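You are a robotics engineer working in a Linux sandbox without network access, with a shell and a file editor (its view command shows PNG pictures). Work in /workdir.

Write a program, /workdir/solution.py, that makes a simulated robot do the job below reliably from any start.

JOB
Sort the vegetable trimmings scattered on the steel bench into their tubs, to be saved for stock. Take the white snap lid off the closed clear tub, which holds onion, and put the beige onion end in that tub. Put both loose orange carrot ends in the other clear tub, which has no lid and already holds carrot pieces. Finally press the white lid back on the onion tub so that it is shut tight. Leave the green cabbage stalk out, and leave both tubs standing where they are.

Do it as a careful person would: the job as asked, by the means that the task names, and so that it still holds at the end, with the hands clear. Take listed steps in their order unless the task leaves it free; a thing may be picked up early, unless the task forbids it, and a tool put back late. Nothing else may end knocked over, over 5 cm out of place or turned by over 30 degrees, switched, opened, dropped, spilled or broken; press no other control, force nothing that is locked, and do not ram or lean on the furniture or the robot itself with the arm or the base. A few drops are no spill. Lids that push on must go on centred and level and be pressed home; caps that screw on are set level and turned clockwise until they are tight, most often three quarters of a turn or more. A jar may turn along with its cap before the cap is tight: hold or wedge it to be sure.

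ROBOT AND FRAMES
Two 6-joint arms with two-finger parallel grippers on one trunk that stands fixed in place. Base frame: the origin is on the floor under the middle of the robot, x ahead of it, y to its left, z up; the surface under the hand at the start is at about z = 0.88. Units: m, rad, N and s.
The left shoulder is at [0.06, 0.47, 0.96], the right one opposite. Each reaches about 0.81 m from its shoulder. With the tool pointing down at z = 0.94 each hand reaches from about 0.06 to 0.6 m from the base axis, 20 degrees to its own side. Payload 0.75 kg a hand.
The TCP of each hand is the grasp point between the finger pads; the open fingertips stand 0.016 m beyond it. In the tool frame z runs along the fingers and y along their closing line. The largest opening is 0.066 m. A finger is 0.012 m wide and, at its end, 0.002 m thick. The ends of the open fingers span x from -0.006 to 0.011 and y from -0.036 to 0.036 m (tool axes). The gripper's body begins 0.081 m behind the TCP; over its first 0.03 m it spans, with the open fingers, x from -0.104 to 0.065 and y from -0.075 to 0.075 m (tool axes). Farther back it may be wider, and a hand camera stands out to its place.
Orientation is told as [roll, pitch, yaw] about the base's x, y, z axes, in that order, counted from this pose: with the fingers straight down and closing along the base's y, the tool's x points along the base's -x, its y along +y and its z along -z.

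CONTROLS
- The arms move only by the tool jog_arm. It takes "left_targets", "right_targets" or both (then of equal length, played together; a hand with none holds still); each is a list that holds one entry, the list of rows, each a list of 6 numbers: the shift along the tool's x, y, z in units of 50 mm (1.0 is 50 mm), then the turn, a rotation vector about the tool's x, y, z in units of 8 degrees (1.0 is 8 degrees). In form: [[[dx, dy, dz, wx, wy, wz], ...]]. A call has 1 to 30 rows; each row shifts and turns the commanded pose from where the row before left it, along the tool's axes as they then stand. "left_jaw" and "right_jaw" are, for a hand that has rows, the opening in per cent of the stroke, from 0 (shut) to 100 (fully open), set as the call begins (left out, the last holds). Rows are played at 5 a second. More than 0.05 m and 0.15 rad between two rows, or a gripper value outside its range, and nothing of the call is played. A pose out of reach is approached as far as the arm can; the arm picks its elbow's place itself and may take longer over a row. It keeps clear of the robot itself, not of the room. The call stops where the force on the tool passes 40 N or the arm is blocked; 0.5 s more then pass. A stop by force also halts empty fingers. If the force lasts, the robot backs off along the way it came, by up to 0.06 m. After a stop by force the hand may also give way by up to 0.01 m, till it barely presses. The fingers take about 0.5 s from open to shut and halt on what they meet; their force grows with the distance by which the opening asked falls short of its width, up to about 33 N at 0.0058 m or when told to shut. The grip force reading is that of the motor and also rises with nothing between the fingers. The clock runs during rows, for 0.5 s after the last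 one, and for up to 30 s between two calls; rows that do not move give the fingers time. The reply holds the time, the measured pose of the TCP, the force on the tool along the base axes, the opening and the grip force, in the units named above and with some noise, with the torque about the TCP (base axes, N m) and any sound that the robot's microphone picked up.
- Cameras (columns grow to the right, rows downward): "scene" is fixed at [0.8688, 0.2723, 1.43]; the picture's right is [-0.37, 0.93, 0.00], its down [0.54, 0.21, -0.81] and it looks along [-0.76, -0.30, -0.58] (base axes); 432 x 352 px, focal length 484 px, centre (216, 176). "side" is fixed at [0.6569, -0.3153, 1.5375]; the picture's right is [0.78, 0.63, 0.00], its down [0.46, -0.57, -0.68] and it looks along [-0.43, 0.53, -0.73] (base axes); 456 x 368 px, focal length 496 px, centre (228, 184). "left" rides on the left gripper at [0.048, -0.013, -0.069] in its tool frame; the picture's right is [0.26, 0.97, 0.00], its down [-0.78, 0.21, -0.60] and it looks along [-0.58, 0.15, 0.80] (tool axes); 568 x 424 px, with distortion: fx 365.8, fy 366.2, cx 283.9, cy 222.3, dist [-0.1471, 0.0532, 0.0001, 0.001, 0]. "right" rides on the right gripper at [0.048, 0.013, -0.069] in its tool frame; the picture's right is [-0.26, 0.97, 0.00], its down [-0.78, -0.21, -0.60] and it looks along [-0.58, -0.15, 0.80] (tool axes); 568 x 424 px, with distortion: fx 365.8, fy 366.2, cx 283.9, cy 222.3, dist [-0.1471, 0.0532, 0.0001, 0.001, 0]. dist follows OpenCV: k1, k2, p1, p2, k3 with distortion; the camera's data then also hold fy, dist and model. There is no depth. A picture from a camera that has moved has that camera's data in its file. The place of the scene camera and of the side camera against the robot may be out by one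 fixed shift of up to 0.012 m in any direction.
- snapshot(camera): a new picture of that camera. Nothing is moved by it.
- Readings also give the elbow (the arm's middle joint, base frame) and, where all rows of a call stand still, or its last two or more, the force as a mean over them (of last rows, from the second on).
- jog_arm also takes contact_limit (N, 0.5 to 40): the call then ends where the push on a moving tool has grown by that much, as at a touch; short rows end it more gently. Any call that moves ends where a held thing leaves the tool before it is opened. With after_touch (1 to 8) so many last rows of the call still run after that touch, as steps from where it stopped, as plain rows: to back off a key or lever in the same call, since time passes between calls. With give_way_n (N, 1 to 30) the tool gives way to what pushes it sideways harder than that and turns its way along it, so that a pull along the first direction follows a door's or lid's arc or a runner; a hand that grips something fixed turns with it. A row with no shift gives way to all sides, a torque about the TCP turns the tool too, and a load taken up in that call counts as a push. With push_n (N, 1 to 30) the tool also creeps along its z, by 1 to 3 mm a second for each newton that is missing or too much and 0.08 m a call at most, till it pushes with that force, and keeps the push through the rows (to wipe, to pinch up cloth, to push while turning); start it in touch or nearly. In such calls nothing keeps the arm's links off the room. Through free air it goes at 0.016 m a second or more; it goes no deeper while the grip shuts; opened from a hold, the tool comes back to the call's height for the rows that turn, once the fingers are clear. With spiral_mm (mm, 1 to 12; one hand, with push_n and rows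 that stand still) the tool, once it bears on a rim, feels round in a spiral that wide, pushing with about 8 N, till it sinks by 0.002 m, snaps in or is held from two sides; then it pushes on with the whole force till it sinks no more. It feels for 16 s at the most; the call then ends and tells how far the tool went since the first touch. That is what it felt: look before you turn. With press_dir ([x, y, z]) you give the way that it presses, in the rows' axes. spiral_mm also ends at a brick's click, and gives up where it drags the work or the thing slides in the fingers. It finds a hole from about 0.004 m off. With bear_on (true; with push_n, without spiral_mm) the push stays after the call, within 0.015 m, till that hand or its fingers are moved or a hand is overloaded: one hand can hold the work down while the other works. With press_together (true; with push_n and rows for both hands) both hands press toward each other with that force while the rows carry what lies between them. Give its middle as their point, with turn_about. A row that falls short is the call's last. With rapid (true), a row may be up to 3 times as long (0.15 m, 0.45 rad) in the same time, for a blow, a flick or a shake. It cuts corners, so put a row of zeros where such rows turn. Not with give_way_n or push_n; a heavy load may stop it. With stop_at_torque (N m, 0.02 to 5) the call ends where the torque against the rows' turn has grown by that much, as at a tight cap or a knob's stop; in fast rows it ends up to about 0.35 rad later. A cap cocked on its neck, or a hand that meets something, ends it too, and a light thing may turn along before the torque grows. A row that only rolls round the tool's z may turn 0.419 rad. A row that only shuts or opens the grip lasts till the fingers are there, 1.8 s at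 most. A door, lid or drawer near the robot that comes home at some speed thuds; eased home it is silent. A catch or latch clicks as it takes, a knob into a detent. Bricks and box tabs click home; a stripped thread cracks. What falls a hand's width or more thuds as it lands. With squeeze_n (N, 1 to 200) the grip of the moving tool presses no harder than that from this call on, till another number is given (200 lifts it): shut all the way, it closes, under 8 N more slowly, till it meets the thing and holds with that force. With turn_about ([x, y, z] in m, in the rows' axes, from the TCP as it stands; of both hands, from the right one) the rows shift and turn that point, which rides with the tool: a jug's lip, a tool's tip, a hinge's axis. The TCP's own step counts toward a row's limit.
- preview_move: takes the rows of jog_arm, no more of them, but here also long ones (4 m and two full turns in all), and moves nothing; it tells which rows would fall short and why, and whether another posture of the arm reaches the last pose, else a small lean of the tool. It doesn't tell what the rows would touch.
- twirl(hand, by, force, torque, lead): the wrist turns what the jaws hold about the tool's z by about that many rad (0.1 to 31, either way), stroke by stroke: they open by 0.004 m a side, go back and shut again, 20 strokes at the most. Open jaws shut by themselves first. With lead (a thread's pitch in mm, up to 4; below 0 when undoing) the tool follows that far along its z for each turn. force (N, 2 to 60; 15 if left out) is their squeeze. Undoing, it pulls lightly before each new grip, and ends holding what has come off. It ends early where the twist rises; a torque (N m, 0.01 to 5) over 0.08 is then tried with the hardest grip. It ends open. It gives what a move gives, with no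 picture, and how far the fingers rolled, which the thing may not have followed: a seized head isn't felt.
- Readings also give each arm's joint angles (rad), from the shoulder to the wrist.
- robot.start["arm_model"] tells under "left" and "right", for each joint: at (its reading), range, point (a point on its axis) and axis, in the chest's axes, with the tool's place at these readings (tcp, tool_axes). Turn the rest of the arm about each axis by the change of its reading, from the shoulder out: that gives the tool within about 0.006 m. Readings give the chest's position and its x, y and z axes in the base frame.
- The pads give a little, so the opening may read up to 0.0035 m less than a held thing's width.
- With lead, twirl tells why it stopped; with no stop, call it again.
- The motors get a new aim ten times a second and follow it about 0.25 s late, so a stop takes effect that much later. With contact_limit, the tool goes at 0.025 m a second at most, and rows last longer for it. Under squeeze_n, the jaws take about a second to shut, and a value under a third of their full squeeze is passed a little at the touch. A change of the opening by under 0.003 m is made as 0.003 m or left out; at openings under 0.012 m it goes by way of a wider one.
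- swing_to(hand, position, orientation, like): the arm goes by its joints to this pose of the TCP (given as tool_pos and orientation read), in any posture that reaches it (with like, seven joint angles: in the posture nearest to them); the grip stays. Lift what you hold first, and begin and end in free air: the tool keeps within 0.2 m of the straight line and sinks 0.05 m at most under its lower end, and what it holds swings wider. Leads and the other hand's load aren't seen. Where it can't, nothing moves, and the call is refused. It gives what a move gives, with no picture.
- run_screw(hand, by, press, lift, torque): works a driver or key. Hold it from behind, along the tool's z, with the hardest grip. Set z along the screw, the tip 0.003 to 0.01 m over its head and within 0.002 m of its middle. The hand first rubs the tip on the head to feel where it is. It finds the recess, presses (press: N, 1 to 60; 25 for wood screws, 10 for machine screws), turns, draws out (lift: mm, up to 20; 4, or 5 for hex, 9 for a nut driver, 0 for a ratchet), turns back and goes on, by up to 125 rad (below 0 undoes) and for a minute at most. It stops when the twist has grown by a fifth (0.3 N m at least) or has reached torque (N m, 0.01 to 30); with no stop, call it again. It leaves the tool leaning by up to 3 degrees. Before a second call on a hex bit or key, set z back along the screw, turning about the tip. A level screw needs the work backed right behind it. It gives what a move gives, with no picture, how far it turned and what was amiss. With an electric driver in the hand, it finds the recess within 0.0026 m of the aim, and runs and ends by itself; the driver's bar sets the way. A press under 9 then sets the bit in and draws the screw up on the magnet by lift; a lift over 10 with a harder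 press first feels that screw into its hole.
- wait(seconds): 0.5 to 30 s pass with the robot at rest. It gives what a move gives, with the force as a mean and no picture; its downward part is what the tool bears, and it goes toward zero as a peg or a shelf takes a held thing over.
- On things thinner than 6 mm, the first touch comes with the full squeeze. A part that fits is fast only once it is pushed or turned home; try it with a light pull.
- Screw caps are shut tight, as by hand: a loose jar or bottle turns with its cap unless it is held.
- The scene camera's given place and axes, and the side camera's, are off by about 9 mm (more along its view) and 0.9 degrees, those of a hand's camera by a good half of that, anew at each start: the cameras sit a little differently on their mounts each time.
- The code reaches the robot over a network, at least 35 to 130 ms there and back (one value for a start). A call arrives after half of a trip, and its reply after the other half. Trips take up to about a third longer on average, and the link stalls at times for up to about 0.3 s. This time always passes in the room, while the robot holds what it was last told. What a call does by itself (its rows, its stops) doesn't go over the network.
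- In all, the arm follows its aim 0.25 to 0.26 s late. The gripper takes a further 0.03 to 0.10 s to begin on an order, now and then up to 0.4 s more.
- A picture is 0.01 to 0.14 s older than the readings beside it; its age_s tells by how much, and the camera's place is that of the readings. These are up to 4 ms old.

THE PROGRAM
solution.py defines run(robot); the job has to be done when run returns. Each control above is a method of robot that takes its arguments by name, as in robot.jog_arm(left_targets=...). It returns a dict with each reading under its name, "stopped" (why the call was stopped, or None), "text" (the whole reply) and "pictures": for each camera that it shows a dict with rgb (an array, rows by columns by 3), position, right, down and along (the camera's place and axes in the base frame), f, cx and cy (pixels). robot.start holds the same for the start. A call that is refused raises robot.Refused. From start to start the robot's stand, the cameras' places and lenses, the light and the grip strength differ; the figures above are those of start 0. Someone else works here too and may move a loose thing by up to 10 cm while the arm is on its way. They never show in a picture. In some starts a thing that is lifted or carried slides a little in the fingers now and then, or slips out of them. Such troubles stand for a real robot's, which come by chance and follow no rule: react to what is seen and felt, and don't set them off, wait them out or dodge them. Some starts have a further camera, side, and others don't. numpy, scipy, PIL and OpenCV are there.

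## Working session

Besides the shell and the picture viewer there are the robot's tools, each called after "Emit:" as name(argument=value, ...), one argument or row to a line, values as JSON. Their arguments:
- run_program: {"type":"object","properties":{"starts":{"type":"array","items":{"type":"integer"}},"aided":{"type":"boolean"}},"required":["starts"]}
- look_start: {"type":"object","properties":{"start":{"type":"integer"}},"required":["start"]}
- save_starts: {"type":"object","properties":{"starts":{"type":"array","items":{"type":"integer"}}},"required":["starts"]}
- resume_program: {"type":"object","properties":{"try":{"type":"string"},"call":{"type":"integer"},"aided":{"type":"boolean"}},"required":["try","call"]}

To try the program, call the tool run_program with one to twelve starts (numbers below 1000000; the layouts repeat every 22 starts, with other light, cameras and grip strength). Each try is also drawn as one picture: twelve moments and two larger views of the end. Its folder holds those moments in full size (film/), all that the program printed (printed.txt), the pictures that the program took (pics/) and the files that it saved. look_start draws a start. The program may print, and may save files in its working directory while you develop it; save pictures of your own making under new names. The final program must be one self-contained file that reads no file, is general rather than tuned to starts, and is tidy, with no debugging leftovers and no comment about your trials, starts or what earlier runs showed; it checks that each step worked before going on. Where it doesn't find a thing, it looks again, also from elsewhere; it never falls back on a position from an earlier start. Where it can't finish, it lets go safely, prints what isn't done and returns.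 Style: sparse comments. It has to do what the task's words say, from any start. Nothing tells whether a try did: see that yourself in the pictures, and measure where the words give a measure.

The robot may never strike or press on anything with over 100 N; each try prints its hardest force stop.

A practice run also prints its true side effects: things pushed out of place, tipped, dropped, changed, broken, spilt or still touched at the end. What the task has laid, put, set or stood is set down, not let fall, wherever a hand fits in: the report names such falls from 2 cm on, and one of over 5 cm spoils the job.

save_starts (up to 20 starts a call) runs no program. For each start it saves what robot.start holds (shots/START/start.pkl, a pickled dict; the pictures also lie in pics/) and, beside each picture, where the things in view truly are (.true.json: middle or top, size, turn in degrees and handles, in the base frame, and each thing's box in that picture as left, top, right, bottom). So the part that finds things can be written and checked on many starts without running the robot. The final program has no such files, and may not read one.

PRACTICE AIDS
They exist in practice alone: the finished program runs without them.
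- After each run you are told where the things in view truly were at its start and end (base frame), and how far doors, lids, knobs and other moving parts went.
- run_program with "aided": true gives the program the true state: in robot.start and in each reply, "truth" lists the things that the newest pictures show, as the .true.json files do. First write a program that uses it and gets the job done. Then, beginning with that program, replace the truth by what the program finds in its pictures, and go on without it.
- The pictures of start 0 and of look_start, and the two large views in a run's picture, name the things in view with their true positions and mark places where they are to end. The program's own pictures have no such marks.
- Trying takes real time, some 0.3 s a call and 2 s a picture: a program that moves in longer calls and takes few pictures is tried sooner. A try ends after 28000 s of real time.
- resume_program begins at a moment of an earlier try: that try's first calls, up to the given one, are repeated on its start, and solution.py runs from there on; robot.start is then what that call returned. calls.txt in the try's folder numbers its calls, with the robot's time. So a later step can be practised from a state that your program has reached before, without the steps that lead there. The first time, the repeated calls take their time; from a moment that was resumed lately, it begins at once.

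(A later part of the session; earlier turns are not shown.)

```bash
cd /workdir/src; cat e_pieces.py f_rig.py z_dev.py x8.py x7.py; cat /tmp/sum.py /tmp/rim.py /tmp/tr.py /tmp/p.py; ls /workdir/runs | tail -20
```

```text
def log_colour(view):
    return np.log(cv2.GaussianBlur(view.rgb.astype(np.float32), (0, 0), 1) + 8)


def white_of(fit):
    uv = fit.view.project(fit.centre + CIRCLE * .035 + UP * .003)
    return np.median(sample(log_colour(fit.view), uv)[sample(fit.view.free, uv) > 0], 0)


class Piece:
    def __init__(self, kind, points, whole, redness):
        self.kind, self.whole, self.redness, self.centre = kind, whole, redness, points.mean(0)
        self.points = points[::9] - self.centre
        self.across = bearing(np.linalg.eigh(np.cov(points[:, :2].T))[1][:, 0])

    def width(self, az):
        return np.ptp(self.points @ heading(az))


def find_pieces(view, white, tubs):
    """Trimmings in a view, by colour and size on a map of the bench with 1 mm cells."""
    grid = np.stack(np.meshgrid(np.arange(.14, .68, .001), np.arange(-.35, .65, .001), [BENCH + .01], indexing='ij'), -1)[:, :, 0]
    uv = view.project(grid)
    r, g, b = np.moveaxis(sample(log_colour(view), uv) - white, -1, 0)
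    red, yellow, seen = r - g, g - b, sample(view.free, uv) > .99
    plain = seen.copy()
    for tub, h in itertools.product(tubs, np.linspace(BENCH + .01, RIM, 8)):
        crossing = grid + (view.p - grid) * (h - grid[0, 0, 2]) / (view.p[2] - grid[0, 0, 2])
        plain &= np.linalg.norm(crossing[..., :2] - tub[:2], axis=-1) > TUB_R - .004
    colours = dict(carrot=(red > .25) & (yellow > .27), onion=(red > 0) & (red < .22) & (yellow > .125) & (yellow < .4),
                   cabbage=(red <= 0) & (yellow > .125) & (yellow < .4))
    disc, pieces = cv2.getStructuringElement(cv2.MORPH_ELLIPSE, (9, 9)), []
    bright_yellow = cv2.erode(((red < .22) & (yellow > .42) & seen).astype(np.uint8), disc)
    mirrored_yellow = cv2.dilate(bright_yellow, disc, iterations=4) > 0
    for kind, mask in colours.items():
        mask = cv2.morphologyEx((mask & seen).astype(np.uint8), cv2.MORPH_OPEN, disc)
        count, labels = cv2.connectedComponents(cv2.morphologyEx(mask, cv2.MORPH_CLOSE, disc))
        for label in range(1, count):
            blob = (labels == label).astype(np.uint8)
            around = cv2.dilate(blob, disc) > 0
            points, whole = grid[blob > 0], plain[around].all()
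            if not (450 if whole else 200) < len(points) < 3600:
                continue
            ring = (cv2.dilate(blob, disc, iterations=2) > around) & seen
            if not ring.any() or np.median(yellow[blob > 0]) < np.percentile(yellow[ring], 40) + .08:
                continue
            if kind != 'carrot' and mirrored_yellow[blob > 0].any():
                continue
            pieces.append(Piece(kind, points, whole, np.median(red[blob > 0])))
    return [piece for piece in pieces if min(apart(piece.centre, tub) for tub in tubs) > TUB_R]


def hand_points(width):
    fingers = [[x, s * (width / 2 + .002 + .45 * min(back, .065)), .016 - back] for s in (-1, 1) for back in np.arange(0, .09, .005)
               for x in (-.002 - .35 * min(back, .065), .003, .008 + .25 * min(back, .065))]
    rail = itertools.product((-.03, 0, .03), np.linspace(-.075, .075, 7), (-.081, -.111))
    mount = itertools.product(np.linspace(-.104, .065, 9), (-.04, 0, .04), (-.081, -.111))
    camera = itertools.product((.035, .065), (-.035, 0, .035), (-.062,))
    return np.array([*fingers, *rail, *mount, *camera])


def clearance(points, solids=(), inside=None):
    """Least gap from a set of points to upright cylinders (centre, radius, top) and to the wall of the tub it reaches into."""
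    gaps = [np.ones(points.shape[:-1])]
    for centre, radius, top in solids:
        out, over = np.linalg.norm(points[..., :2] - centre[:2], axis=-1) - radius, points[..., 2] - top
        gaps.append(np.where((out > 0) & (over > 0), np.hypot(out, over), np.maximum(out, over)))
    if inside is not None:
        over = points[..., 2] - RIM
        room = TUB_R - .002 + .085 * np.minimum(over, 0) - np.linalg.norm(points[..., :2] - inside[:2], axis=-1)
        gaps.append(np.where((room > 0) & (over > 0), np.hypot(room, over), np.maximum(room, over)))
    return np.min(gaps, (0, -1))


def excess(value, limit, scale):
    return (np.maximum(value - limit, 0) / scale) ** 2


def cheapest(arm, options):
    """The first reachable of (cost, p, R, ...) by cost, counting the arm's stretch and the turn of the hand."""
    now = arm.pose()[1]
    costs = [cost + excess(arm.stretch(p, R), .53, .018) + .3 * np.linalg.norm(turn_vector(R.T @ now)) for cost, p, R, *_ in options]
    for i in np.argsort(costs)[:150]:
        _, p, R, *rest = options[i]
        q = arm.posture(p, R)
        if q is not None and arm.solve(p + way_out(R) * .1, R, q)[1] < 1e-4 and abs(q[5]) < 2.7:
            note('plan', round(costs[i], 1), round(options[i][0], 1), 'lean', round(np.degrees(np.arccos(-R[2, 2]))), 'z', p[2], 'stretch', arm.stretch(p, R))
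            return p, R, *rest
    raise Failed('no hand pose reaches there')


def way_out(R):
    return unit(.5 * UP - R[:, 2])


def plan_grasp(arm, piece, solids):
    options = []
    for twist, flip, lean, cant in itertools.product((0, -15, 15, -30, 30, -50, 50), (0, 180), range(-40, 41, 10), (0, -8, 8, -18, 18)):
        opening = min(OPEN, piece.width(piece.across + twist) + .028)
        R = pointing(piece.across + twist + flip - 90, 90 - lean) @ turn([np.radians(cant), 0, 0])
        points = hand_points(opening) @ R.T
        p = at_height(piece.centre, BENCH - (hand_points(opening - .028) @ R[2]).min())
        p[:2] -= R[:2, 2] * (p[2] - piece.centre[2]) / -R[2, 2] + R[:2, 0] * TIP[0]
        gap = min(clearance(p + points + way_out(R) * back, solids) for back in (0, .03, .06))
        options.append(((twist / 20) ** 2 + (lean / 25) ** 2 + (cant / 5) ** 2 + excess(-gap, -.012, .004), p, R, opening))
    return cheapest(arm, options)


def plan_release(arm, tub, solids):
    """A hand pose that holds the piece as low in the tub as the fingers fit."""
    options, hand = [], hand_points(arm.width + .006)
    spots = np.array(list(itertools.product(np.arange(-.024, .025, .006), np.arange(-.024, .025, .006), np.arange(0, .035, .005))))
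    for lean, roll, skew in itertools.product(range(5, 41, 5), range(-180, 180, 30), (-20, 0, 20)):
        R = pointing(bearing(tub - arm.shoulder) + skew, 90 - lean, roll)
        fingers, piece = hand @ R.T, arm.held @ R.T
        p = at_height(tub, BENCH + .024 - piece[:, 2].min()) + spots
        cost = excess(-clearance(p[:, None] + fingers, solids, tub), -.005, .0015) + excess(-clearance(p[:, None] + piece, (), tub), -.005, .0015)
        cost += ((p[:, 2] + piece[:, 2].mean() - BENCH - .02) / .012) ** 2 + (spots[:, :2] ** 2).sum(1) / .025 ** 2
        options.append((cost.min(), p[cost.argmin()], R))
    return cheapest(arm, options)


class Rig:
    """Both arms: moves, pictures and what was heard."""

    def __init__(self, robot):
        self.robot = robot
        self.left, self.right = self.arms = Arm(robot.start, 'left'), Arm(robot.start, 'right')
        self.sounds = ''

    def play(self, paths, jaw=None, loads=None, touching=False, hold=0, **options):
        """Plays joint paths together; False if the robot stopped short."""
        rows = {arm: arm.rows(path, loads[arm] if loads else np.zeros((len(path), 6))) for arm, path in paths.items()}
        count = max(map(len, rows.values())) + hold
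        for first in range(0, count, 30):
            for arm in rows:
                options[arm.name + '_targets'] = [(rows[arm] + [[0.] * 6] * count)[first:min(first + 30, count)]]
                if jaw is not None:
                    options[arm.name + '_jaw'] = float(np.clip(100 * jaw / OPEN, 0, 100))
            reply = self.robot.jog_arm(**options)
            self.sounds += ' '.join(line for line in reply['text'].split('\n') if line.startswith('heard'))
            for arm in self.arms:
                arm.take_readings(reply)
            if reply['stopped']:
                for arm in rows:
                    arm.load, arm.lag = np.zeros(6), arm.DEAD_BAND.copy()
                    arm.command = arm.read - ('measured one' not in reply['stopped']) * arm.DEAD_BAND.mean(1)
                return False
        if not touching and not loads:
            for arm in rows:
                arm.learn_lag()
        return True

    def move(self, arm, p, R, step=.025, tries=1, **options):
        for _ in range(tries):
            if not self.play({arm: arm.line(p, R, step)}, **options):
                return False
            if np.linalg.norm(arm.pose()[0] - p) < .0015:
                break
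        return True

    def shift(self, arm, by, **options):
        p, R = arm.pose()
        return self.move(arm, p + by, R, **options)

    def grip(self, arm, jaw, hold=4, **options):
        return self.play({arm: [arm.q]}, jaw=jaw, hold=hold, touching=True, **options)

    def press(self, arm, p, R, force, point=TIP):
        return self.play({arm: arm.line(p, R, rows=2)}, loads={arm: [np.r_[force, point]] * 2})

    def travel(self, arm, p, R, **options):
        q = arm.posture(p, R)
        if q is None:
            raise Failed(f'the {arm.name} arm cannot reach where it has to go')
        if not self.play({arm: arm.sweep(q)}, **options):
            self.shift(arm, UP * .03)
            if not self.play({arm: arm.sweep(q)}, **options):
                raise Failed(f'the {arm.name} arm is blocked')

    def park(self, arm):
        az = -20 * arm.side
        self.travel(arm, at_height(arm.shoulder, BENCH + .27) + heading(az) * .26, pointing(az, 90), jaw=OPEN)

    def look(self, arm):
        picture = self.robot.snapshot(camera=arm.name)['pictures'][arm.name]
        if arm.eye.quality < .7 and arm.width > OPEN - .001:
            arm.eye = max(arm.eye, Eye(picture, *arm.pose(arm.read)), key=lambda eye: eye.quality)
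        return View(picture, arm)

    def look_at(self, arm, target, distance, dip=90, roll=0, skew=0):
        """A picture with the target clear of the fingers; the tool leans as far as the reach needs."""
        sight = arm.eye.R @ unit([0, -.3, 1])
        for lean in range(0, 50, 5):
            R = pointing(bearing(target - arm.shoulder) + skew * arm.side, dip - lean, -roll * arm.side)
            p = target - R @ (sight * distance + arm.eye.p)
            if arm.stretch(p, R) < .53 and arm.posture(p, R) is not None:
                self.travel(arm, p, R, jaw=OPEN if arm.held is None else None)
                return self.look(arm)
        return None

import pickle, sys
np.set_printoptions(precision=4, suppress=True, linewidth=200)
class Recorder:
    def __init__(s, robot):
        s._r = robot; s.start = robot.start; s.Refused = robot.Refused; s.log = [('start', {}, robot.start)]; s.last = robot.start
        s.f = open('trace.txt', 'w')
    def __getattr__(s, name):
        def call(**k):
            r = getattr(s._r, name)(**k); s.log.append((name, dict(k), r))
            line = f"#{len(s.log)-1} {'<'.join(f.f_code.co_name for f in frames()[1:5])} "
            if 'left_tool_pos' in r:
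                s.last = r
                for h in ('left', 'right'):
                    if h + '_targets' in k: line += f"{h} n={len(k[h+'_targets'][0])} p={r[h+'_tool_pos']} F={r[h+'_contact_force']} w={r[h+'_width']} "
                line += f"t={r['t']} {r['stopped'] or ''} {[l for l in r['text'].split(chr(10)) if not l.startswith(('t:', 'left', 'right', 'chest'))] or ''}"
            else:
                line += k.get('camera', '') + ' ' + ' '.join(f"{t['name'].replace('food ', '')}={t['centre']}/{t['tilt']}" for t in r.get('truth', []) if t['name'].startswith(('food', 'onion', 'carrot')))
            s.f.write(line + '\n'); s.f.flush()
            return r
        return call
    def truth(s, name):
        for n, k, r in s.log[::-1]:
            t = [t for t in r.get('truth', []) if t['name'] == name]
            if t: return t
def frames():
    f = sys._getframe(2); out = []
    while f: out.append(f); f = f.f_back
    return out
def note(*a):
    print('     ', *[np.round(x, 4) if isinstance(x, (float, np.ndarray)) else x for x in a], file=REC.f, flush=True)
def tru(tag=''):
    if 'truth' not in REC.start: return ''
    r = REC.snapshot(camera='scene'); T = r['truth']
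    lid = [t for t in T if t['name'] == 'food tub lid']; tub = sorted([t for t in T if t['name'] == 'food tub'], key=lambda t: t['centre'][1])
    s = ' '.join(f"{n}{np.round(np.array(t[0]['centre']) * 1000).astype(int)}/{t[0]['tilt']}" for n, t in (('tub', tub), ('lid', lid)) if t)
    note('TRUE', tag, s); return s
_run = run
def run(robot):
    global REC
    REC = Recorder(robot)
    try: _run(REC)
    finally: pickle.dump(REC.log, open('log.pkl', 'wb'))
def top_pinch(J):
    right = J.right; J.park(J.right); lid = J.find_lid_on_tub(); az = bearing(lid.centre - right.shoulder)
    R = pointing(az, 75); edge = at_height(lid.centre, LID_Z + .006) + heading(az - 90) * .057
    for r in (.0, .045, .058):
        p = at_height(lid.centre, LID_Z + .006) + heading(az - 90) * r - R @ TIP
        J.travel(right, p + UP * .04, R, jaw=0); J.move(right, p + UP * .012, R); J.move(right, p + UP * .002, R, step=.003, touching=True)
        J.press(right, p, R, -UP * 3); J.press(right, at_height(p, right.pose()[0][2] - .002), R, -UP * 3); print('touch', r, (right.pose()[0] - p) * 1000); J.shift(right, UP * .04)
def run(robot):
    J = Job(robot)
    J.park(J.right); J.find_shut_tub(); J.open_tub()
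    for i in range(5):
        J.lay_lid(J.tubs['onion']); lid = J.centre_lid(); tru('centred')
        if i == 4: break
        J.park(J.right); c = J.reach_both_sides()
        if not J.pinch_lid(c): print('no pinch'); return
        J.shift(J.right, -inward(J.right) * .2, step=.015); J.find_open_tub('onion')
    J.press_lid(lid); tru('end')
    if J.home[0] < .42: top_pinch(J)
def run(robot):
    J = Job(robot)
    J.park(J.right); J.find_shut_tub(); J.open_tub()
    for i in range(6):
        J.lay_lid(J.tubs['onion']); lid = J.centre_lid(); tru('centred')
        if i == 5: break
        J.park(J.right); c = J.reach_both_sides()
        if not J.pinch_lid(c): print('no pinch'); return
        J.shift(J.right, -inward(J.right) * .2, step=.015); J.find_open_tub('onion')
    J.press_lid(lid); tru('end')
import sys,glob,re
for d in sorted(glob.glob(f'/workdir/runs/{sys.argv[1]}'),key=lambda d:(d[14:17],int(d.split('start')[1]))):
    out=[]
    for l in open(d+'/trace.txt'):
        l=re.sub(r'\s+',' ',l.strip())
        if l.startswith('PRY'): out.append('P'+l.split()[1]+('!' if 'pop' in l else ''))
        elif l.startswith('SNAP'): out.append('S'+l.split()[-1]+('!' if 'snap' in l else ''))
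        elif l.startswith('TRUE'):
            m=re.findall(r'\[ ?(-?\d+) +(-?\d+) +(-?\d+)\]/(\d+)',l); tag=l.split()[1]
            if tag=='put': out.append('put'+(f'/{m[1][3]}' if len(m)>1 else '')); continue
            if len(m)==2: out.append(f"{tag[:3]}({m[0][0]},{m[0][1]}|{int(m[1][0])-int(m[0][0])},{int(m[1][1])-int(m[0][1])}/{m[1][3]})")
        elif 'heard' in l and l.startswith('#') and 'pop' not in l and 'snap' not in l: out.append(l.split()[0]+re.search(r"heard[^']*",l)[0])
        elif l.startswith('#') and 'stopped' in l and 'as much as was asked' not in l: out.append(l.split()[0]+'STOP')
        elif l.startswith('grasp miss'): out.append('g')
    print(d[14:],' '.join(out),open(d+'/printed.txt').read().strip().replace('\n','; '))
import sys,glob,re,numpy as np,collections
S=collections.defaultdict(list); H=[]
for pat in sys.argv[1:]:
  for d in glob.glob(f'/workdir/runs/{pat}'):
    fn=''; first=True
    for l in open(d+'/trace.txt'):
        if l.startswith('#'): fn=[x for x in l.split()[1].split('<') if x not in('play','along_rim')][0]; hands=[h for h in ('right','left') if f' {h} n=' in l]
        elif l.strip().startswith('rim'):
            st=eval(re.search(r'\([^)]*\)',l)[0].replace('np.float64','')); 
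            for h,v in zip(hands,re.findall(r'\[([-\d. ,]+)\]\)',l)):
                v=np.array([float(x) for x in v.split(',')]); S[(fn,h,st[1:4],st[4]>0)].append(v-[st[1]*1000,0,st[2]*1000])
        elif 'held lid' in l: H.append([float(x) for x in re.findall(r'-?\d+\.\d*',l)[:5]])
for k,v in S.items():
    v=np.array(v)
    if k[2][1]<.03: print(k[0][:6],k[1][0],k[2],'P' if k[3] else '',len(v),'mean',v.mean(0).round(1),'sd',v.std(0).round(1),'z range',v[:,2].min().round(1),v[:,2].max().round(1))
H=np.array(H); print('edge z',np.percentile(H[:,2],[0,10,50,90,97,100]),'slope',np.percentile(H[:,3],[0,10,50,90,100]))
import sys,re,glob
run=glob.glob(f'/workdir/runs/{sys.argv[1]}')[0]; a=int(sys.argv[2]) if len(sys.argv)>2 else 0; b=int(sys.argv[3]) if len(sys.argv)>3 else 9999
full=len(sys.argv)>4
n=0; last={}
for l in open(run+'/trace.txt'):
    l=l.rstrip()
    m=re.match(r'#(\d+) (\S+) (.*)',l)
    if m:
        n=int(m[1]); fn=[x for x in m[2].split('<') if x not in('play','<genexpr>','<dictcomp>','genexpr>','','do','run','call')]
        rest=m[3]
        if ' n=' not in rest:
            T=re.findall(r'([a-z ]+)=(\[[^\]]*\]/\d+)',rest); ch=[]
            for k,v in T:
                if (k,v) not in last: ch.append(k.strip()+v.replace(' ','').replace('0.','.'))
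                last[(k,v)]=1
            l=f"#{n} {rest.split()[0]} pic "+' '.join(ch)
        else:
            if not full and not re.search(r"t=[\d.]+ +\S",rest): continue
            l=f"#{n} {'<'.join(fn[:2])} "+rest.replace(', ',',').replace('0.','.') if False else f"#{n} {'<'.join(fn[:2])} "+rest.replace(', ',',')
    else: l='   '+re.sub(r'\s+',' ',l).replace('array','').replace('np.float64','').replace('np.True_','T').replace('np.False_','F').replace(', ',',').replace('( ','(').replace('[ ','[')
    if a<=n<=b: print(l[:260])
import sys,glob,pickle,cv2,numpy as np
run=glob.glob(f'/workdir/runs/{sys.argv[1]}')[0]; cols=int(sys.argv[2]); sc=float(sys.argv[3])
L=pickle.load(open(run+'/log.pkl','rb')); ims=[]
for a in sys.argv[4:]:
    i,*box=a.split(':'); i=int(i); r=L[i][2]
    for c,p in r['pictures'].items():
        im=np.ascontiguousarray(p['rgb'])
        if box: x0,y0,x1,y1=map(int,box[0].split(',')); im=im[y0:y1,x0:x1]
        im=cv2.resize(im,(int(568*sc),int(424*sc)),interpolation=cv2.INTER_AREA if sc*568<im.shape[1] else cv2.INTER_CUBIC); cv2.putText(im,f'{i} {c}',(4,14),0,.5,(255,0,0),1); ims.append(im)
while len(ims)%cols: ims.append(ims[0]*0)
cv2.imwrite('/tmp/v.png',np.vstack([np.hstack(ims[i:i+cols]) for i in range(0,len(ims),cols)])[...,::-1])
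032_start15
032_start16
032_start17
033_start100
033_start101
033_start102
033_start103
033_start104
033_start105
033_start106
033_start107
033_start108
033_start109
034_start106
034_start12
034_start13
034_start17
035_start106
035_start13
035_start17
```

```bash
cd /workdir; python3 /tmp/sum.py '035*'; python3 /tmp/sum.py '034*'; echo; python3 /tmp/rim.py '035*'; echo; python3 /tmp/rim.py '034*'
```

```text
035_start13 P10 P12! pop(396,-22|0,0/0) tou(396,-24|3,-20/17) ope(396,-24|3,-21/13) dow(396,-24|3,-23/7) out(396,-24|3,-23/7) nud(396,-24|0,1/0) cen(396,-24|0,1/0) no pinch
035_start17 P10 P12! pop(402,30|0,0/0) tou(401,29|2,-18/14) ope(401,29|3,-19/7) dow(401,29|2,-19/7) out(401,29|2,-19/7) nud(402,28|0,1/0) cen(402,28|0,1/0) tou(402,26|3,-22/15) ope(403,26|2,-23/6) dow(403,26|2,-23/7) out(403,26|2,-23/7) nud(403,25|0,0/0) cen(403,25|0,0/0) tou(403,22|4,-19/15) ope(403,22|4,-20/10) dow(403,22|4,-21/7) out(403,22|4,-21/7) nud(405,20|0,1/2) nud(402,18|0,0/0) cen(402,18|0,0/0) tou(402,15|2,-21/16) ope(402,15|3,-22/10) dow(402,15|3,-22/7) out(402,15|3,-22/7) nud(403,16|0,0/0) cen(403,16|0,0/0) no pinch
035_start106 P10 P12! pop(448,-22|0,0/0) tou(447,-25|1,-18/14) ope(447,-25|2,-19/8) dow(447,-25|2,-21/7) out(447,-25|2,-21/7) nud(447,-24|0,3/3) nud(445,-26|0,0/0) cen(445,-26|0,0/0) tou(445,-29|3,-20/17) ope(445,-29|3,-22/9) dow(445,-29|2,-22/7) out(445,-29|2,-22/7) nud(446,-29|0,1/0) cen(446,-29|0,1/0) tou(445,-32|2,-16/13) ope(445,-32|2,-18/5) dow(445,-32|3,-17/6) out(445,-32|3,-17/6) nud(445,-31|0,0/0) cen(445,-31|0,0/0) tou(446,-33|2,-17/15) ope(446,-33|3,-19/7) dow(446,-33|2,-19/7) out(446,-33|2,-19/7) nud(446,-32|0,0/0) cen(446,-32|0,0/0) no pinch
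034_start12 P10 P12 P14! pop(449,-22|1,0/0) nud(451,-29|-2,5/5) nud(451,-28|0,0/0) pop(451,-28|0,0/0) tou(451,-32|3,-21/22) ope(451,-32|3,-22/16) dow(451,-32|3,-25/8) out(451,-32|3,-25/8) nud(451,-32|-1,0/0) cen(451,-32|-1,0/0) tou(451,-36|4,-16/17) ope(451,-36|5,-18/13) dow(451,-36|5,-20/7) out(451,-36|5,-20/7) nud(451,-35|0,0/0) cen(451,-35|0,0/0) tou(453,-41|3,-21/23) ope(453,-41|3,-22/19) dow(453,-41|4,-26/8) out(453,-41|4,-26/8) nud(452,-41|0,0/0) cen(452,-41|0,0/0) tou(453,-46|1,-21/23) ope(453,-46|1,-23/17) dow(453,-46|1,-26/7) out(453,-46|1,-26/7) nud(453,-45|-2,1/3) nud(454,-46|0,-1/0) cen(454,-46|0,-1/0) tou(455,-50|2,-17/18) ope(455,-50|3,-19/13) dow(455,-50|3,-21/7) out(455,-50|3,-21/7) nud(455,-49|0,1/0) cen(455,-49|0,1/0) tou(457,-48|2,-13/15) ope(457,-48|2,-15/9) dow(457,-48|2,-17/6) out(457,-48|2,-17/6) nud(457,-47|-1,0/0) cen(457,-47|-1,0/0) S18! end(453,-50|0,0/0) 
034_start13 P10 P12! pop(398,-21|0,0/0) tou(398,-25|3,-22/21) ope(398,-25|6,-25/19) dow(398,-25|7,-27/8) out(398,-25|7,-27/8) nud(398,-24|0,-1/0) cen(398,-24|0,-1/0) tou(400,-28|1,-22/21) ope(400,-28|2,-23/16) dow(400,-28|2,-26/7) out(400,-28|2,-26/7) nud(399,-27|0,1/0) cen(399,-27|0,1/0) tou(398,-28|2,-14/13) ope(398,-28|2,-15/8) dow(398,-28|2,-17/6) out(398,-28|2,-17/6) nud(398,-27|0,1/0) cen(398,-27|0,1/0) tou(398,-30|6,-22/23) ope(398,-30|6,-24/22) dow(398,-30|7,-28/7) out(398,-30|7,-28/8) nud(398,-30|1,-1/3) nud(397,-28|0,0/0) cen(397,-28|0,0/0) tou(398,-32|1,-17/17) ope(398,-32|1,-19/12) dow(398,-32|2,-20/7) out(398,-32|2,-20/7) nud(397,-31|0,0/0) cen(397,-31|0,0/0) tou(398,-36|3,-23/21) ope(398,-36|3,-24/17) dow(398,-36|4,-27/8) out(398,-36|4,-27/8) nud(398,-35|0,0/0) cen(398,-35|0,0/0) S12! end(396,-36|0,0/0) 
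034_start17 P10 P12 P14! pop(406,31|0,0/0) tou(404,27|3,-22/17) ope(404,27|4,-23/11) dow(404,27|4,-25/8) out(404,27|4,-25/8) nud(404,28|0,1/0) cen(404,28|0,1/0) tou(406,12|0,-10/21) ope(406,12|2,-13/14) dow(406,12|2,-16/6) out(406,12|2,-16/6) nud(405,17|1,-5/5) nud(403,23|1,-4/5) nud(403,24|0,0/0) cen(403,24|0,0/0) tou(402,21|5,-17/11) ope(402,21|5,-19/2) dow(402,21|7,-18/7) out(402,21|7,-18/7) nud(402,22|0,0/0) cen(402,22|0,0/0) tou(402,18|2,-22/16) ope(402,18|3,-23/8) dow(402,18|4,-23/7) out(402,18|4,-23/7) nud(402,18|0,0/0) cen(402,18|0,0/0) tou(402,15|4,-16/16) ope(402,15|4,-18/12) dow(402,15|4,-20/7) out(402,15|4,-20/7) nud(402,15|0,0/0) cen(402,15|0,0/0) tou(405,4|6,-10/13) ope(405,4|6,-13/11) dow(405,4|6,-13/6) out(405,4|6,-13/6) nud(403,8|1,-7/5) nud(402,11|2,-5/5) nud(402,11|-1,1/3) nud(406,9|1,-2/4) nud(406,9|-1,0/0) cen(406,9|-1,0/0) S15! end(403,5|0,0/0) 
034_start106 P10 P12 P14! pop(446,-20|0,0/0) tou(445,-24|2,-18/16) ope(445,-25|3,-19/9) dow(445,-25|3,-21/7) out(445,-25|3,-21/7) nud(445,-23|2,-3/5) nud(445,-20|-1,0/0) cen(445,-20|-1,0/0) tou(445,-22|3,-15/15) ope(445,-22|3,-19/18) dow(445,-22|1,-21/7) out(445,-22|1,-21/7) nud(444,-19|-1,-5/5) nud(444,-19|1,1/0) cen(444,-19|1,1/0) tou(445,-19|2,-16/12) ope(445,-19|2,-17/4) dow(445,-19|0,-18/7) out(445,-19|0,-18/7) nud(445,-19|-1,3/3) nud(445,-22|0,0/0) cen(445,-22|0,0/0) tou(444,-26|1,-18/16) ope(444,-26|1,-20/9) dow(444,-26|1,-22/7) out(444,-26|1,-22/7) nud(445,-26|-1,0/0) cen(445,-26|-1,0/0) tou(442,-29|2,-19/15) ope(442,-29|3,-20/7) dow(442,-29|2,-20/7) out(442,-29|2,-20/7) nud(442,-29|-3,2/4) nud(442,-31|1,0/0) cen(442,-31|1,0/0) tou(443,-35|3,-18/17) ope(443,-35|3,-20/12) dow(443,-35|3,-21/7) out(443,-35|3,-21/7) nud(443,-35|0,0/0) cen(443,-35|0,0/0) S18! end(441,-39|0,0/0) 

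beside r (0.072, -0.008, 14)  18 mean [-0.1 -0.3 -0.3] sd [1.2 1.6 3.6] z range -5.9 9.1
beside l (0.072, -0.008, 14)  18 mean [-0.5 -0.4 -0.6] sd [0.9 0.9 2.3] z range -6.2 1.7
pry r (0.07, -0.01, 8)  6 mean [-0.1 -0.2 -0.1] sd [1.3 1.2 1.2] z range -2.2 1.8
pry l (0.07, -0.01, 8)  6 mean [-0.5  0.6  1.5] sd [0.8 1.3 2. ] z range -1.3 5.5
pry r (0.063, -0.01, 8)  6 mean [-0.3 -1.1  1. ] sd [0.5 0.6 1.6] z range -2.1 3.0
pry l (0.063, -0.01, 8)  6 mean [ 0.2 -0.2 -1.4] sd [1.  0.8 0.9] z range -2.7 -0.5
pry r (0.056, -0.01, 8)  6 mean [0.  0.2 0. ] sd [0.5 0.4 1. ] z range -1.1 1.9
pry l (0.056, -0.01, 8)  6 mean [-0.1 -0.2 -0.1] sd [0.7 0.7 1. ] z range -1.6 1.6
pry r (0.056, 0.001, 8)  6 mean [-0.   1.  -4.3] sd [0.4 0.8 2.4] z range -7.3 0.0
pry l (0.056, 0.001, 8)  6 mean [ 0.  -0.3 -4.5] sd [0.7 1.  3.3] z range -9.8 0.8
pry r (0.054, 0.001, 8) P 6 mean [-0.3  1.2 -3. ] sd [0.5 0.6 3.1] z range -7.5 1.5
pry l (0.054, 0.001, 8) P 6 mean [ 0.1  0.2 -2. ] sd [0.5 1.4 2.6] z range -6.9 1.2
pry r (0.055, -0.009, 8)  6 mean [ 0.5  0.8 -0.8] sd [0.5 0.5 1.2] z range -3.4 0.4
pry l (0.055, -0.009, 8)  6 mean [-0.4 -0.9  0.4] sd [0.6 1.6 0.8] z range -0.5 1.7
pinch_ l (0.053, 0.017, 35)  12 mean [ 0.5 -0.5  0.1] sd [1.3 1.6 2.2] z range -3.1 5.0
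pinch_ l (0.053, 0.008, 35)  12 mean [ 0.2 -0.2 -0.1] sd [1.3 0.9 1.6] z range -2.5 3.7
pinch_ r (0.08, -0.01, 18)  12 mean [ 0.1 -0.8 -0.3] sd [1.3 2.  2.7] z range -5.0 5.5
pinch_ r (0.073, -0.01, 18)  12 mean [-0.  -0.1  1.2] sd [0.7 1.  1.4] z range -2.3 2.8
pinch_ r (0.073, 0.004, 18)  12 mean [-0.4  1.5 -0.4] sd [0.4 1.2 1.6] z range -3.2 2.1
pinch_ r (0.072, -0.01, 18)  12 mean [-0.2  0.2 -0.8] sd [0.6 0.7 1.5] z range -3.1 1.6
pinch_ r (0.064, -0.01, 18)  12 mean [ 0.4 -1.1  0.5] sd [0.6 1.  1.4] z range -1.7 3.2
pinch_ r (0.0555, -0.01, 18)  12 mean [ 1.  -0.7 -0. ] sd [1.8 0.9 1.2] z range -1.8 2.6
pinch_ r (0.055, 0.009, 18)  12 mean [ 0.1  0.8 -1.9] sd [0.8 0.9 1.7] z range -4.3 0.7
pinch_ r (0.047, 0.009, 18)  12 mean [0.3 0.2 0.2] sd [0.9 0.8 1.3] z range -2.5 2.8
lay_li r (0.064, -0.002, 18)  9 mean [-0.2  0.1 -0.9] sd [0.7 1.1 2.4] z range -5.7 3.3
lay_li r (0.066, -0.017, 18)  9 mean [-0.   0.4 -0.2] sd [1.2 0.3 0.9] z range -1.3 1.3
nudge l (0.08, -0.018, 25)  9 mean [-1.7  0.6  0.5] sd [1.3 1.6 1.3] z range -1.8 2.4
nudge l (0.068, -0.018, 25)  9 mean [ 0.2 -1.1 -1. ] sd [1.6 1.9 1.5] z range -3.4 1.0
nudge l (0.056, -0.018, 25)  9 mean [-0.5  0.2  0.5] sd [0.9 0.6 1.1] z range -1.5 2.0
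nudge r (0.08, -0.018, 25)  2 mean [ 2.2 -1.   0.1] sd [0.3 0.7 1. ] z range -0.9 1.1
nudge r (0.068, -0.018, 25)  2 mean [-2.1  2.3 -0.7] sd [2.4 0.4 1. ] z range -1.7 0.3
nudge r (0.056, -0.018, 25)  2 mean [-0.9 -0.   1.1] sd [1.3 0.6 0.8] z range 0.4 1.9
edge z [-4.6   -3.23  -0.95   0.77   2.394  2.7  ] slope [-17.2  -16.42 -13.65 -11.8   -9.3 ]

beside r (0.072, -0.008, 14)  36 mean [-0.1 -0.4 -2.1] sd [1.4 1.7 3.1] z range -8.6 7.9
beside l (0.072, -0.008, 14)  36 mean [-0.1  0.6 -1.9] sd [1.1 2.  2.7] z range -6.6 2.0
pry r (0.063, -0.01, 8)  11 mean [ 0.2 -0.2  0.5] sd [0.7 1.2 1.2] z range -1.0 3.7
pry l (0.063, -0.01, 8)  11 mean [ 0.6  1.4 -0.9] sd [0.9 0.8 0.8] z range -2.5 0.3
pry r (0.056, -0.01, 8)  11 mean [-0.3 -1.2  1.5] sd [0.6 0.8 0.7] z range 0.0 2.5
pry l (0.056, -0.01, 8)  11 mean [ 0.9  0.7 -2.1] sd [1.5 1.  2.6] z range -6.9 0.7
pry r (0.056, 0.001, 8)  11 mean [-0.1 -0.2 -6.1] sd [0.9 0.9 0.9] z range -8.5 -4.9
pry l (0.056, 0.001, 8)  11 mean [ 0.5  0.7 -7.2] sd [1.1 1.6 2. ] z range -10.9 -5.5
pry r (0.054, 0.001, 8) P 11 mean [-0.9  0.2 -3.9] sd [0.7 1.1 1.4] z range -6.3 -1.7
pry l (0.054, 0.001, 8) P 11 mean [ 0.5  0.6 -4.8] sd [0.6 1.8 2.2] z range -8.2 -1.3
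pry r (0.055, -0.009, 8)  11 mean [ 0.6 -0.1 -0.3] sd [1.  1.  0.8] z range -1.6 0.7
pry l (0.055, -0.009, 8)  11 mean [ 0.2  1.6 -0.8] sd [0.9 0.9 0.6] z range -1.5 0.5
pinch_ l (0.053, 0.017, 35)  25 mean [ 0.1 -0.1 -1.1] sd [1.4 1.4 2.2] z range -6.2 2.5
pinch_ l (0.053, 0.008, 35)  25 mean [-0.7 -0.2 -0.4] sd [1.4 2.1 1.7] z range -3.2 4.1
pinch_ r (0.063, -0.01, 18)  25 mean [-0.7 -1.4 -0.1] sd [1.3 2.3 3.8] z range -5.7 8.4
pinch_ r (0.0555, -0.01, 18)  25 mean [-0.3 -1.6  1. ] sd [0.8 2.7 3.1] z range -7.9 6.7
pinch_ r (0.055, 0.01, 18)  25 mean [-0.3 -1.3 -1.6] sd [1.2 2.  3.8] z range -9.8 6.1
pinch_ r (0.047, 0.01, 18)  25 mean [ 0.5 -1.5  0.5] sd [1.6 2.2 2.7] z range -5.2 5.9
lay_li r (0.064, -0.002, 18)  24 mean [-0.4 -0.4 -1. ] sd [0.7 1.2 3.3] z range -7.4 4.8
lay_li r (0.066, -0.017, 18)  24 mean [-0.3 -0.1 -0.2] sd [0.9 1.  1.5] z range -5.1 2.3
edge z [-3.8   -2.43   0.55   4.86  10.059 10.9  ] slope [-24.4  -22.01 -16.65 -13.09  -9.4 ]
```

```bash
cd /workdir; for s in 17 13 106; do echo == $s; tail -32 runs/035_start$s/trace.txt | cut -c1-260 | sed 's/array//g; s/  */ /g'; done
```

```text
== 17
#355 reach_rim<reach_both_sides<run<run left tub=[0.403, 0.016, 0.921]/0 onion end=[0.299, 0.109, 0.89]/9 carrot end=[0.302, 0.203, 0.889]/15 tub=[0.4, 0.29, 0.921]/0 carrot end=[0.405, 0.16, 0.888]/24 tub lid=[0.403, 0.016, 0.962]/0
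 side [0.1 0.1 0. ] [0.3 0. ] 0.82 56
#356 move<reach_rim<reach_both_sides<run left n=2 p=[0.3884, 0.0941, 0.9922] F=[-8.1, 5.6, 3.8] w=0.0661 t=594.6 
#357 along_rim<beside_rim<reach_both_sides<run left n=4 p=[0.3883, 0.0926, 0.9886] F=[-9.5, 5.6, 4.0] w=0.0661 right n=4 p=[0.4256, -0.0656, 0.9911] F=[12.4, 5.9, -3.2] w=0.0661 t=596.0 
 rim (4, 0.072, -0.008, 14, 0) [([72.5, -3.1, -4.5]), ([70.9, -0.7, -8. ])]
#358 beside_rim<reach_both_sides<run<run right tub=[0.403, 0.016, 0.921]/0 onion end=[0.299, 0.109, 0.89]/9 carrot end=[0.302, 0.203, 0.889]/15 tub=[0.4, 0.29, 0.921]/0 carrot end=[0.405, 0.16, 0.888]/24 tub lid=[0.403, 0.016, 0.962]/0
#359 beside_rim<reach_both_sides<run<run left tub=[0.403, 0.016, 0.921]/0 onion end=[0.299, 0.109, 0.89]/9 carrot end=[0.302, 0.203, 0.889]/15 tub=[0.4, 0.29, 0.921]/0 carrot end=[0.405, 0.16, 0.888]/24 tub lid=[0.403, 0.016, 0.962]/0
 near [(([ 0.1, -0.5, 0.3]), np.float64(0.92), ([0.2, 0.1])), (([ 0. , -0.3, -1.3]), np.float64(0.89), ([0.8, 1.4]))]
#360 along_rim<pinch_lid<run<run left n=7 p=[0.3971, 0.0604, 1.0134] F=[-11.9, 8.8, -1.5] w=0.0661 t=602.3 
 rim (3, 0.053, 0.017, 35, 0) [([50.4, 0.8, 17.5])]
#361 along_rim<pinch_lid<run<run left n=4 p=[0.3949, 0.0654, 1.0011] F=[-1.5, 0.6, 4.2] w=0.0658 t=603.6 
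 rim (4, 0.053, 0.008, 35, 0) [([56.6, -0.4, 5.5])]
#362 press<pinch_lid<run<run left n=2 p=[0.3948, 0.0659, 0.9926] F=[-0.6, -1.2, 4.9] w=0.0661 t=604.6 
#363 along_rim<pinch_lid<run<run right n=3 p=[0.4229, -0.072, 0.9817] F=[15.8, 6.7, -5.2] w=0.0661 t=605.8 
 rim (3, 0.08, -0.01, 18, 0) [([ 80.6, 1.7, -15. ])]
#364 along_rim<pinch_lid<run<run right n=3 p=[0.4243, -0.0645, 0.9898] F=[3.1, 0.4, -8.0] w=0.0661 t=607.0 
 rim (3, 0.073, -0.01, 18, 0) [([73.3, -1.9, -7.2])]
#365 along_rim<pinch_lid<run<run right n=3 p=[0.4201, -0.0648, 1.0004] F=[6.3, 3.3, -8.1] w=0.0661 t=608.2 
 rim (3, 0.073, 0.004, 18, 0) [([73.1, 2.6, 3.2])]
#366 along_rim<pinch_lid<run<run right n=3 p=[0.4226, -0.0625, 0.9839] F=[2.0, -0.5, 4.7] w=0.0661 t=609.3 
 rim (3, 0.072, -0.01, 18, 0) [([ 71.1, -0.5, -13. ])]
#367 along_rim<pinch_lid<run<run right n=3 p=[0.4224, -0.0563, 0.9863] F=[-13.0, -8.3, 2.3] w=0.0661 t=610.5 
 rim (3, 0.064, -0.01, 18, 0) [([ 64.8, -1. , -10.6])]
#368 along_rim<pinch_lid<run<run right n=3 p=[0.4216, -0.0506, 0.9865] F=[-11.8, -12.0, 2.5] w=0.0661 t=611.8 
 rim (3, 0.0555, -0.01, 18, 0) [([ 59.1, -1.5, -10.5])]
#369 along_rim<pinch_lid<run<run right n=7 p=[0.4178, -0.0462, 1.0023] F=[1.3, 1.5, -8.9] w=0.0661 t=613.8 
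 rim (7, 0.055, 0.009, 18, 0) [([54.5, 1.7, 4.8])]
#370 along_rim<pinch_lid<run<run right n=4 p=[0.4165, -0.038, 1.0064] F=[-11.9, -9.9, 1.8] w=0.0661 t=615.1 
 rim (4, 0.047, 0.009, 18, 0) [([46.1, 1.7, 8.8])]
#371 grip<pinch_lid<run<run right n=5 p=[0.4172, -0.0376, 1.0064] F=[-9.6, -4.8, 2.2] w=0.0 t=616.9 
#372 along_rim<pinch_lid<run<run left n=7 p=[0.3847, 0.1188, 1.0713] F=[9.3, -8.0, -2.1] w=0.0661 t=619.1 
 rim (4, 0.11, 0.085, 35, 0) [([110.9, -1.8, 76. ])]
== 13
#121 reach_rim<reach_both_sides<run<run left tub=[0.396, -0.024, 0.921]/0 onion end=[0.299, 0.059, 0.89]/9 carrot end=[0.302, 0.153, 0.889]/15 tub=[0.4, 0.24, 0.921]/0 carrot end=[0.405, 0.11, 0.888]/24 tub lid=[0.396, -0.023, 0.962]/0
 side [0.2 0.2 0.3] [-0.1 0.4] 0.82 69
#122 move<reach_rim<reach_both_sides<run left n=2 p=[0.3829, 0.0595, 0.9887] F=[-9.0, 7.0, 4.3] w=0.066 t=217.1 
#123 along_rim<beside_rim<reach_both_sides<run left n=4 p=[0.382, 0.0574, 0.9875] F=[-8.4, 6.1, 3.3] w=0.066 right n=4 p=[0.4113, -0.1014, 0.9899] F=[-1.2, 0.8, 3.9] w=0.0658 t=218.7 
 rim (4, 0.072, -0.008, 14, 0) [([70.9, -0.2, -7.2]), ([71. , -0.6, -6.8])]
#124 beside_rim<reach_both_sides<run<run right tub=[0.396, -0.024, 0.921]/0 onion end=[0.299, 0.059, 0.89]/9 carrot end=[0.302, 0.153, 0.889]/15 tub=[0.4, 0.24, 0.921]/0 carrot end=[0.405, 0.11, 0.888]/24 tub lid=[0.396, -0.023, 0.962]/0
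#125 beside_rim<reach_both_sides<run<run left tub=[0.396, -0.024, 0.921]/0 onion end=[0.299, 0.059, 0.89]/9 carrot end=[0.302, 0.153, 0.889]/15 tub=[0.4, 0.24, 0.921]/0 carrot end=[0.405, 0.11, 0.888]/24 tub lid=[0.396, -0.023, 0.962]/0
 near [(([ 0.4, -0.2, -0.1]), np.float64(1.0), ([0.4, 0.4])), (([ 1. , 0.6, -0.1]), np.float64(0.95), ([0.3, 1.2]))]
#126 along_rim<pinch_lid<run<run left n=7 p=[0.3907, 0.0259, 1.0152] F=[-10.3, 11.7, -0.6] w=0.066 t=224.4 
 rim (3, 0.053, 0.017, 35, 0) [([52.8, -0.5, 16. ])]
#127 along_rim<pinch_lid<run<run left n=4 p=[0.3901, 0.0256, 1.0069] F=[1.8, -0.3, 5.9] w=0.066 t=225.8 
 rim (4, 0.053, 0.008, 35, 0) [([53.1, -1.4, 7.9])]
#128 press<pinch_lid<run<run left n=2 p=[0.3891, 0.0266, 1.0032] F=[-1.9, 2.9, 9.7] w=0.065 t=226.9 
#129 along_rim<pinch_lid<run<run right n=3 p=[0.4139, -0.1076, 0.9851] F=[0.8, 1.0, -9.1] w=0.0658 t=228.1 
 rim (3, 0.08, -0.01, 18, 0) [([ 79.6, -0.7, -12.5])]
#130 along_rim<pinch_lid<run<run right n=3 p=[0.4127, -0.1019, 0.9891] F=[-0.6, -0.4, -7.5] w=0.0658 t=229.3 
 rim (3, 0.073, -0.01, 18, 0) [([74.3, -0.9, -8.7])]
#131 along_rim<pinch_lid<run<run right n=3 p=[0.4097, -0.1007, 1.0005] F=[0.2, 0.0, -8.1] w=0.0658 t=230.6 
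 rim (3, 0.073, 0.004, 18, 0) [([72.5, 1.8, 2.6])]
#132 along_rim<pinch_lid<run<run right n=3 p=[0.4101, -0.0995, 0.9864] F=[1.3, -0.3, 5.0] w=0.0658 t=231.8 
 rim (3, 0.072, -0.01, 18, 0) [([ 71.2, 1.3, -11.3])]
#133 along_rim<pinch_lid<run<run right n=3 p=[0.4103, -0.0914, 0.9875] F=[-14.0, -6.9, 1.4] w=0.0658 t=233.0 
 rim (3, 0.064, -0.01, 18, 0) [([ 63.4, -0.2, -10.3])]
#134 along_rim<pinch_lid<run<run right n=3 p=[0.4119, -0.0878, 0.9866] F=[-11.9, -10.7, 0.3] w=0.066 t=234.3 
 rim (3, 0.0555, -0.01, 18, 0) [([ 60.3, -2.4, -11.4])]
#135 along_rim<pinch_lid<run<run right n=7 p=[0.4093, -0.0844, 1.0049] F=[0.9, 0.1, -8.0] w=0.0658 t=236.3 
 rim (7, 0.055, 0.009, 18, 0) [([56.3, -0.3, 6.9])]
#136 along_rim<pinch_lid<run<run right n=4 p=[0.4079, -0.0763, 1.0073] F=[-12.4, -8.3, 0.6] w=0.0658 t=237.8 
 rim (4, 0.047, 0.009, 18, 0) [([48.3, -0.5, 9.1])]
#137 grip<pinch_lid<run<run right n=5 p=[0.408, -0.0755, 1.0073] F=[-13.0, -6.9, 1.4] w=0.0 t=239.8 
#138 along_rim<pinch_lid<run<run left n=7 p=[0.3787, 0.0805, 1.0877] F=[12.5, -10.9, 1.2] w=0.066 t=241.9 
 rim (4, 0.11, 0.085, 35, 0) [([109.4, -2.1, 87.9])]
== 106
#355 reach_rim<reach_both_sides<run<run left tub=[0.446, -0.032, 0.921]/0 onion end=[0.349, 0.059, 0.89]/9 carrot end=[0.352, 0.153, 0.889]/15 tub=[0.45, 0.24, 0.921]/0 carrot end=[0.455, 0.11, 0.888]/24 tub lid=[0.446, -0.032, 0.962]/0
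 side [-0.4 -0.1 -0.3] [0.4 0.2] 0.87 72
#356 move<reach_rim<reach_both_sides<run left n=2 p=[0.4245, 0.0416, 0.9813] F=[-11.3, 8.5, 1.6] w=0.0659 t=632.5 
#357 along_rim<beside_rim<reach_both_sides<run left n=4 p=[0.4201, 0.0397, 0.977] F=[3.3, -0.7, 4.5] w=0.0659 right n=4 p=[0.4652, -0.111, 0.9975] F=[-13.0, -5.3, -0.1] w=0.0659 t=634.0 
 rim (4, 0.072, -0.008, 14, 0) [([70.4, -1.5, -4.6]), ([71.7, -1. , -9. ])]
#358 beside_rim<reach_both_sides<run<run right tub=[0.446, -0.032, 0.921]/0 onion end=[0.349, 0.059, 0.89]/9 carrot end=[0.352, 0.153, 0.889]/15 tub=[0.45, 0.24, 0.921]/0 carrot end=[0.455, 0.11, 0.888]/24 tub lid=[0.446, -0.032, 0.962]/0
#359 beside_rim<reach_both_sides<run<run left tub=[0.446, -0.032, 0.921]/0 onion end=[0.349, 0.059, 0.89]/9 carrot end=[0.352, 0.153, 0.889]/15 tub=[0.45, 0.24, 0.921]/0 carrot end=[0.455, 0.11, 0.888]/24 tub lid=[0.446, -0.032, 0.962]/0
 near [(([-0. , 0.8, -0.3]), np.float64(0.91), ([0.1, 0.3])), (([0.5, 0.2, 0.9]), np.float64(0.99), ([-0.1, 0.1]))]
#360 along_rim<pinch_lid<run<run left n=7 p=[0.4356, 0.0128, 1.0069] F=[-13.0, 11.3, -2.2] w=0.0659 t=640.1 
 rim (3, 0.053, 0.017, 35, 0) [([54.2, 0.9, 16.8])]
#361 along_rim<pinch_lid<run<run left n=4 p=[0.4336, 0.0115, 0.9986] F=[3.3, -1.6, 5.0] w=0.0659 t=641.6 
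 rim (4, 0.053, 0.008, 35, 0) [([53.5, -1.2, 8.5])]
#362 press<pinch_lid<run<run left n=2 p=[0.4326, 0.0119, 0.994] F=[0.1, -0.7, 9.1] w=0.0656 t=642.6 
#363 along_rim<pinch_lid<run<run right n=3 p=[0.4671, -0.1163, 0.9919] F=[14.3, 5.6, -5.7] w=0.0659 t=643.9 
 rim (3, 0.08, -0.01, 18, 0) [([ 79.5, -2.6, -10.1])]
#364 along_rim<pinch_lid<run<run right n=3 p=[0.4624, -0.1101, 0.9929] F=[-0.4, -1.8, -6.5] w=0.0659 t=645.1 
 rim (3, 0.073, -0.01, 18, 0) [([73. , 1.2, -9. ])]
#365 along_rim<pinch_lid<run<run right n=3 p=[0.4606, -0.1108, 1.0061] F=[-1.2, 0.9, -8.7] w=0.0659 t=646.4 
 rim (3, 0.073, 0.004, 18, 0) [([73.2, 3. , 4.4])]
#366 along_rim<pinch_lid<run<run right n=3 p=[0.4629, -0.1089, 0.9914] F=[1.2, -1.6, 4.9] w=0.0659 t=647.7 
 rim (3, 0.072, -0.01, 18, 0) [([ 71.6, 0.6, -10.5])]
#367 along_rim<pinch_lid<run<run right n=3 p=[0.4635, -0.1017, 0.9917] F=[-16.1, -7.9, 2.2] w=0.0659 t=648.9 
 rim (3, 0.064, -0.01, 18, 0) [([ 64.5, -1.4, -10.2])]
#368 along_rim<pinch_lid<run<run right n=3 p=[0.4635, -0.0954, 0.9908] F=[-15.4, -10.7, -0.4] w=0.0659 t=650.2 
 rim (3, 0.0555, -0.01, 18, 0) [([ 58.6, -2.3, -11.1])]
#369 along_rim<pinch_lid<run<run right n=7 p=[0.4595, -0.0917, 1.0105] F=[1.6, 0.0, -6.9] w=0.0659 t=652.3 
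 rim (7, 0.055, 0.009, 18, 0) [([53.9, 0.9, 9. ])]
#370 along_rim<pinch_lid<run<run right n=4 p=[0.4589, -0.0847, 1.0124] F=[-16.8, -9.4, 0.4] w=0.0659 t=653.8 
 rim (4, 0.047, 0.009, 18, 0) [([47. , -0.1, 10.9])]
#371 grip<pinch_lid<run<run right n=5 p=[0.459, -0.0837, 1.0129] F=[-14.1, -8.2, 1.0] w=0.0 t=655.8 
#372 along_rim<pinch_lid<run<run left n=7 p=[0.4302, 0.0657, 1.0626] F=[13.5, -10.1, 0.5] w=0.0659 t=657.9 
 rim (4, 0.11, 0.085, 35, 0) [([107.3, 1.4, 73.4])]
```

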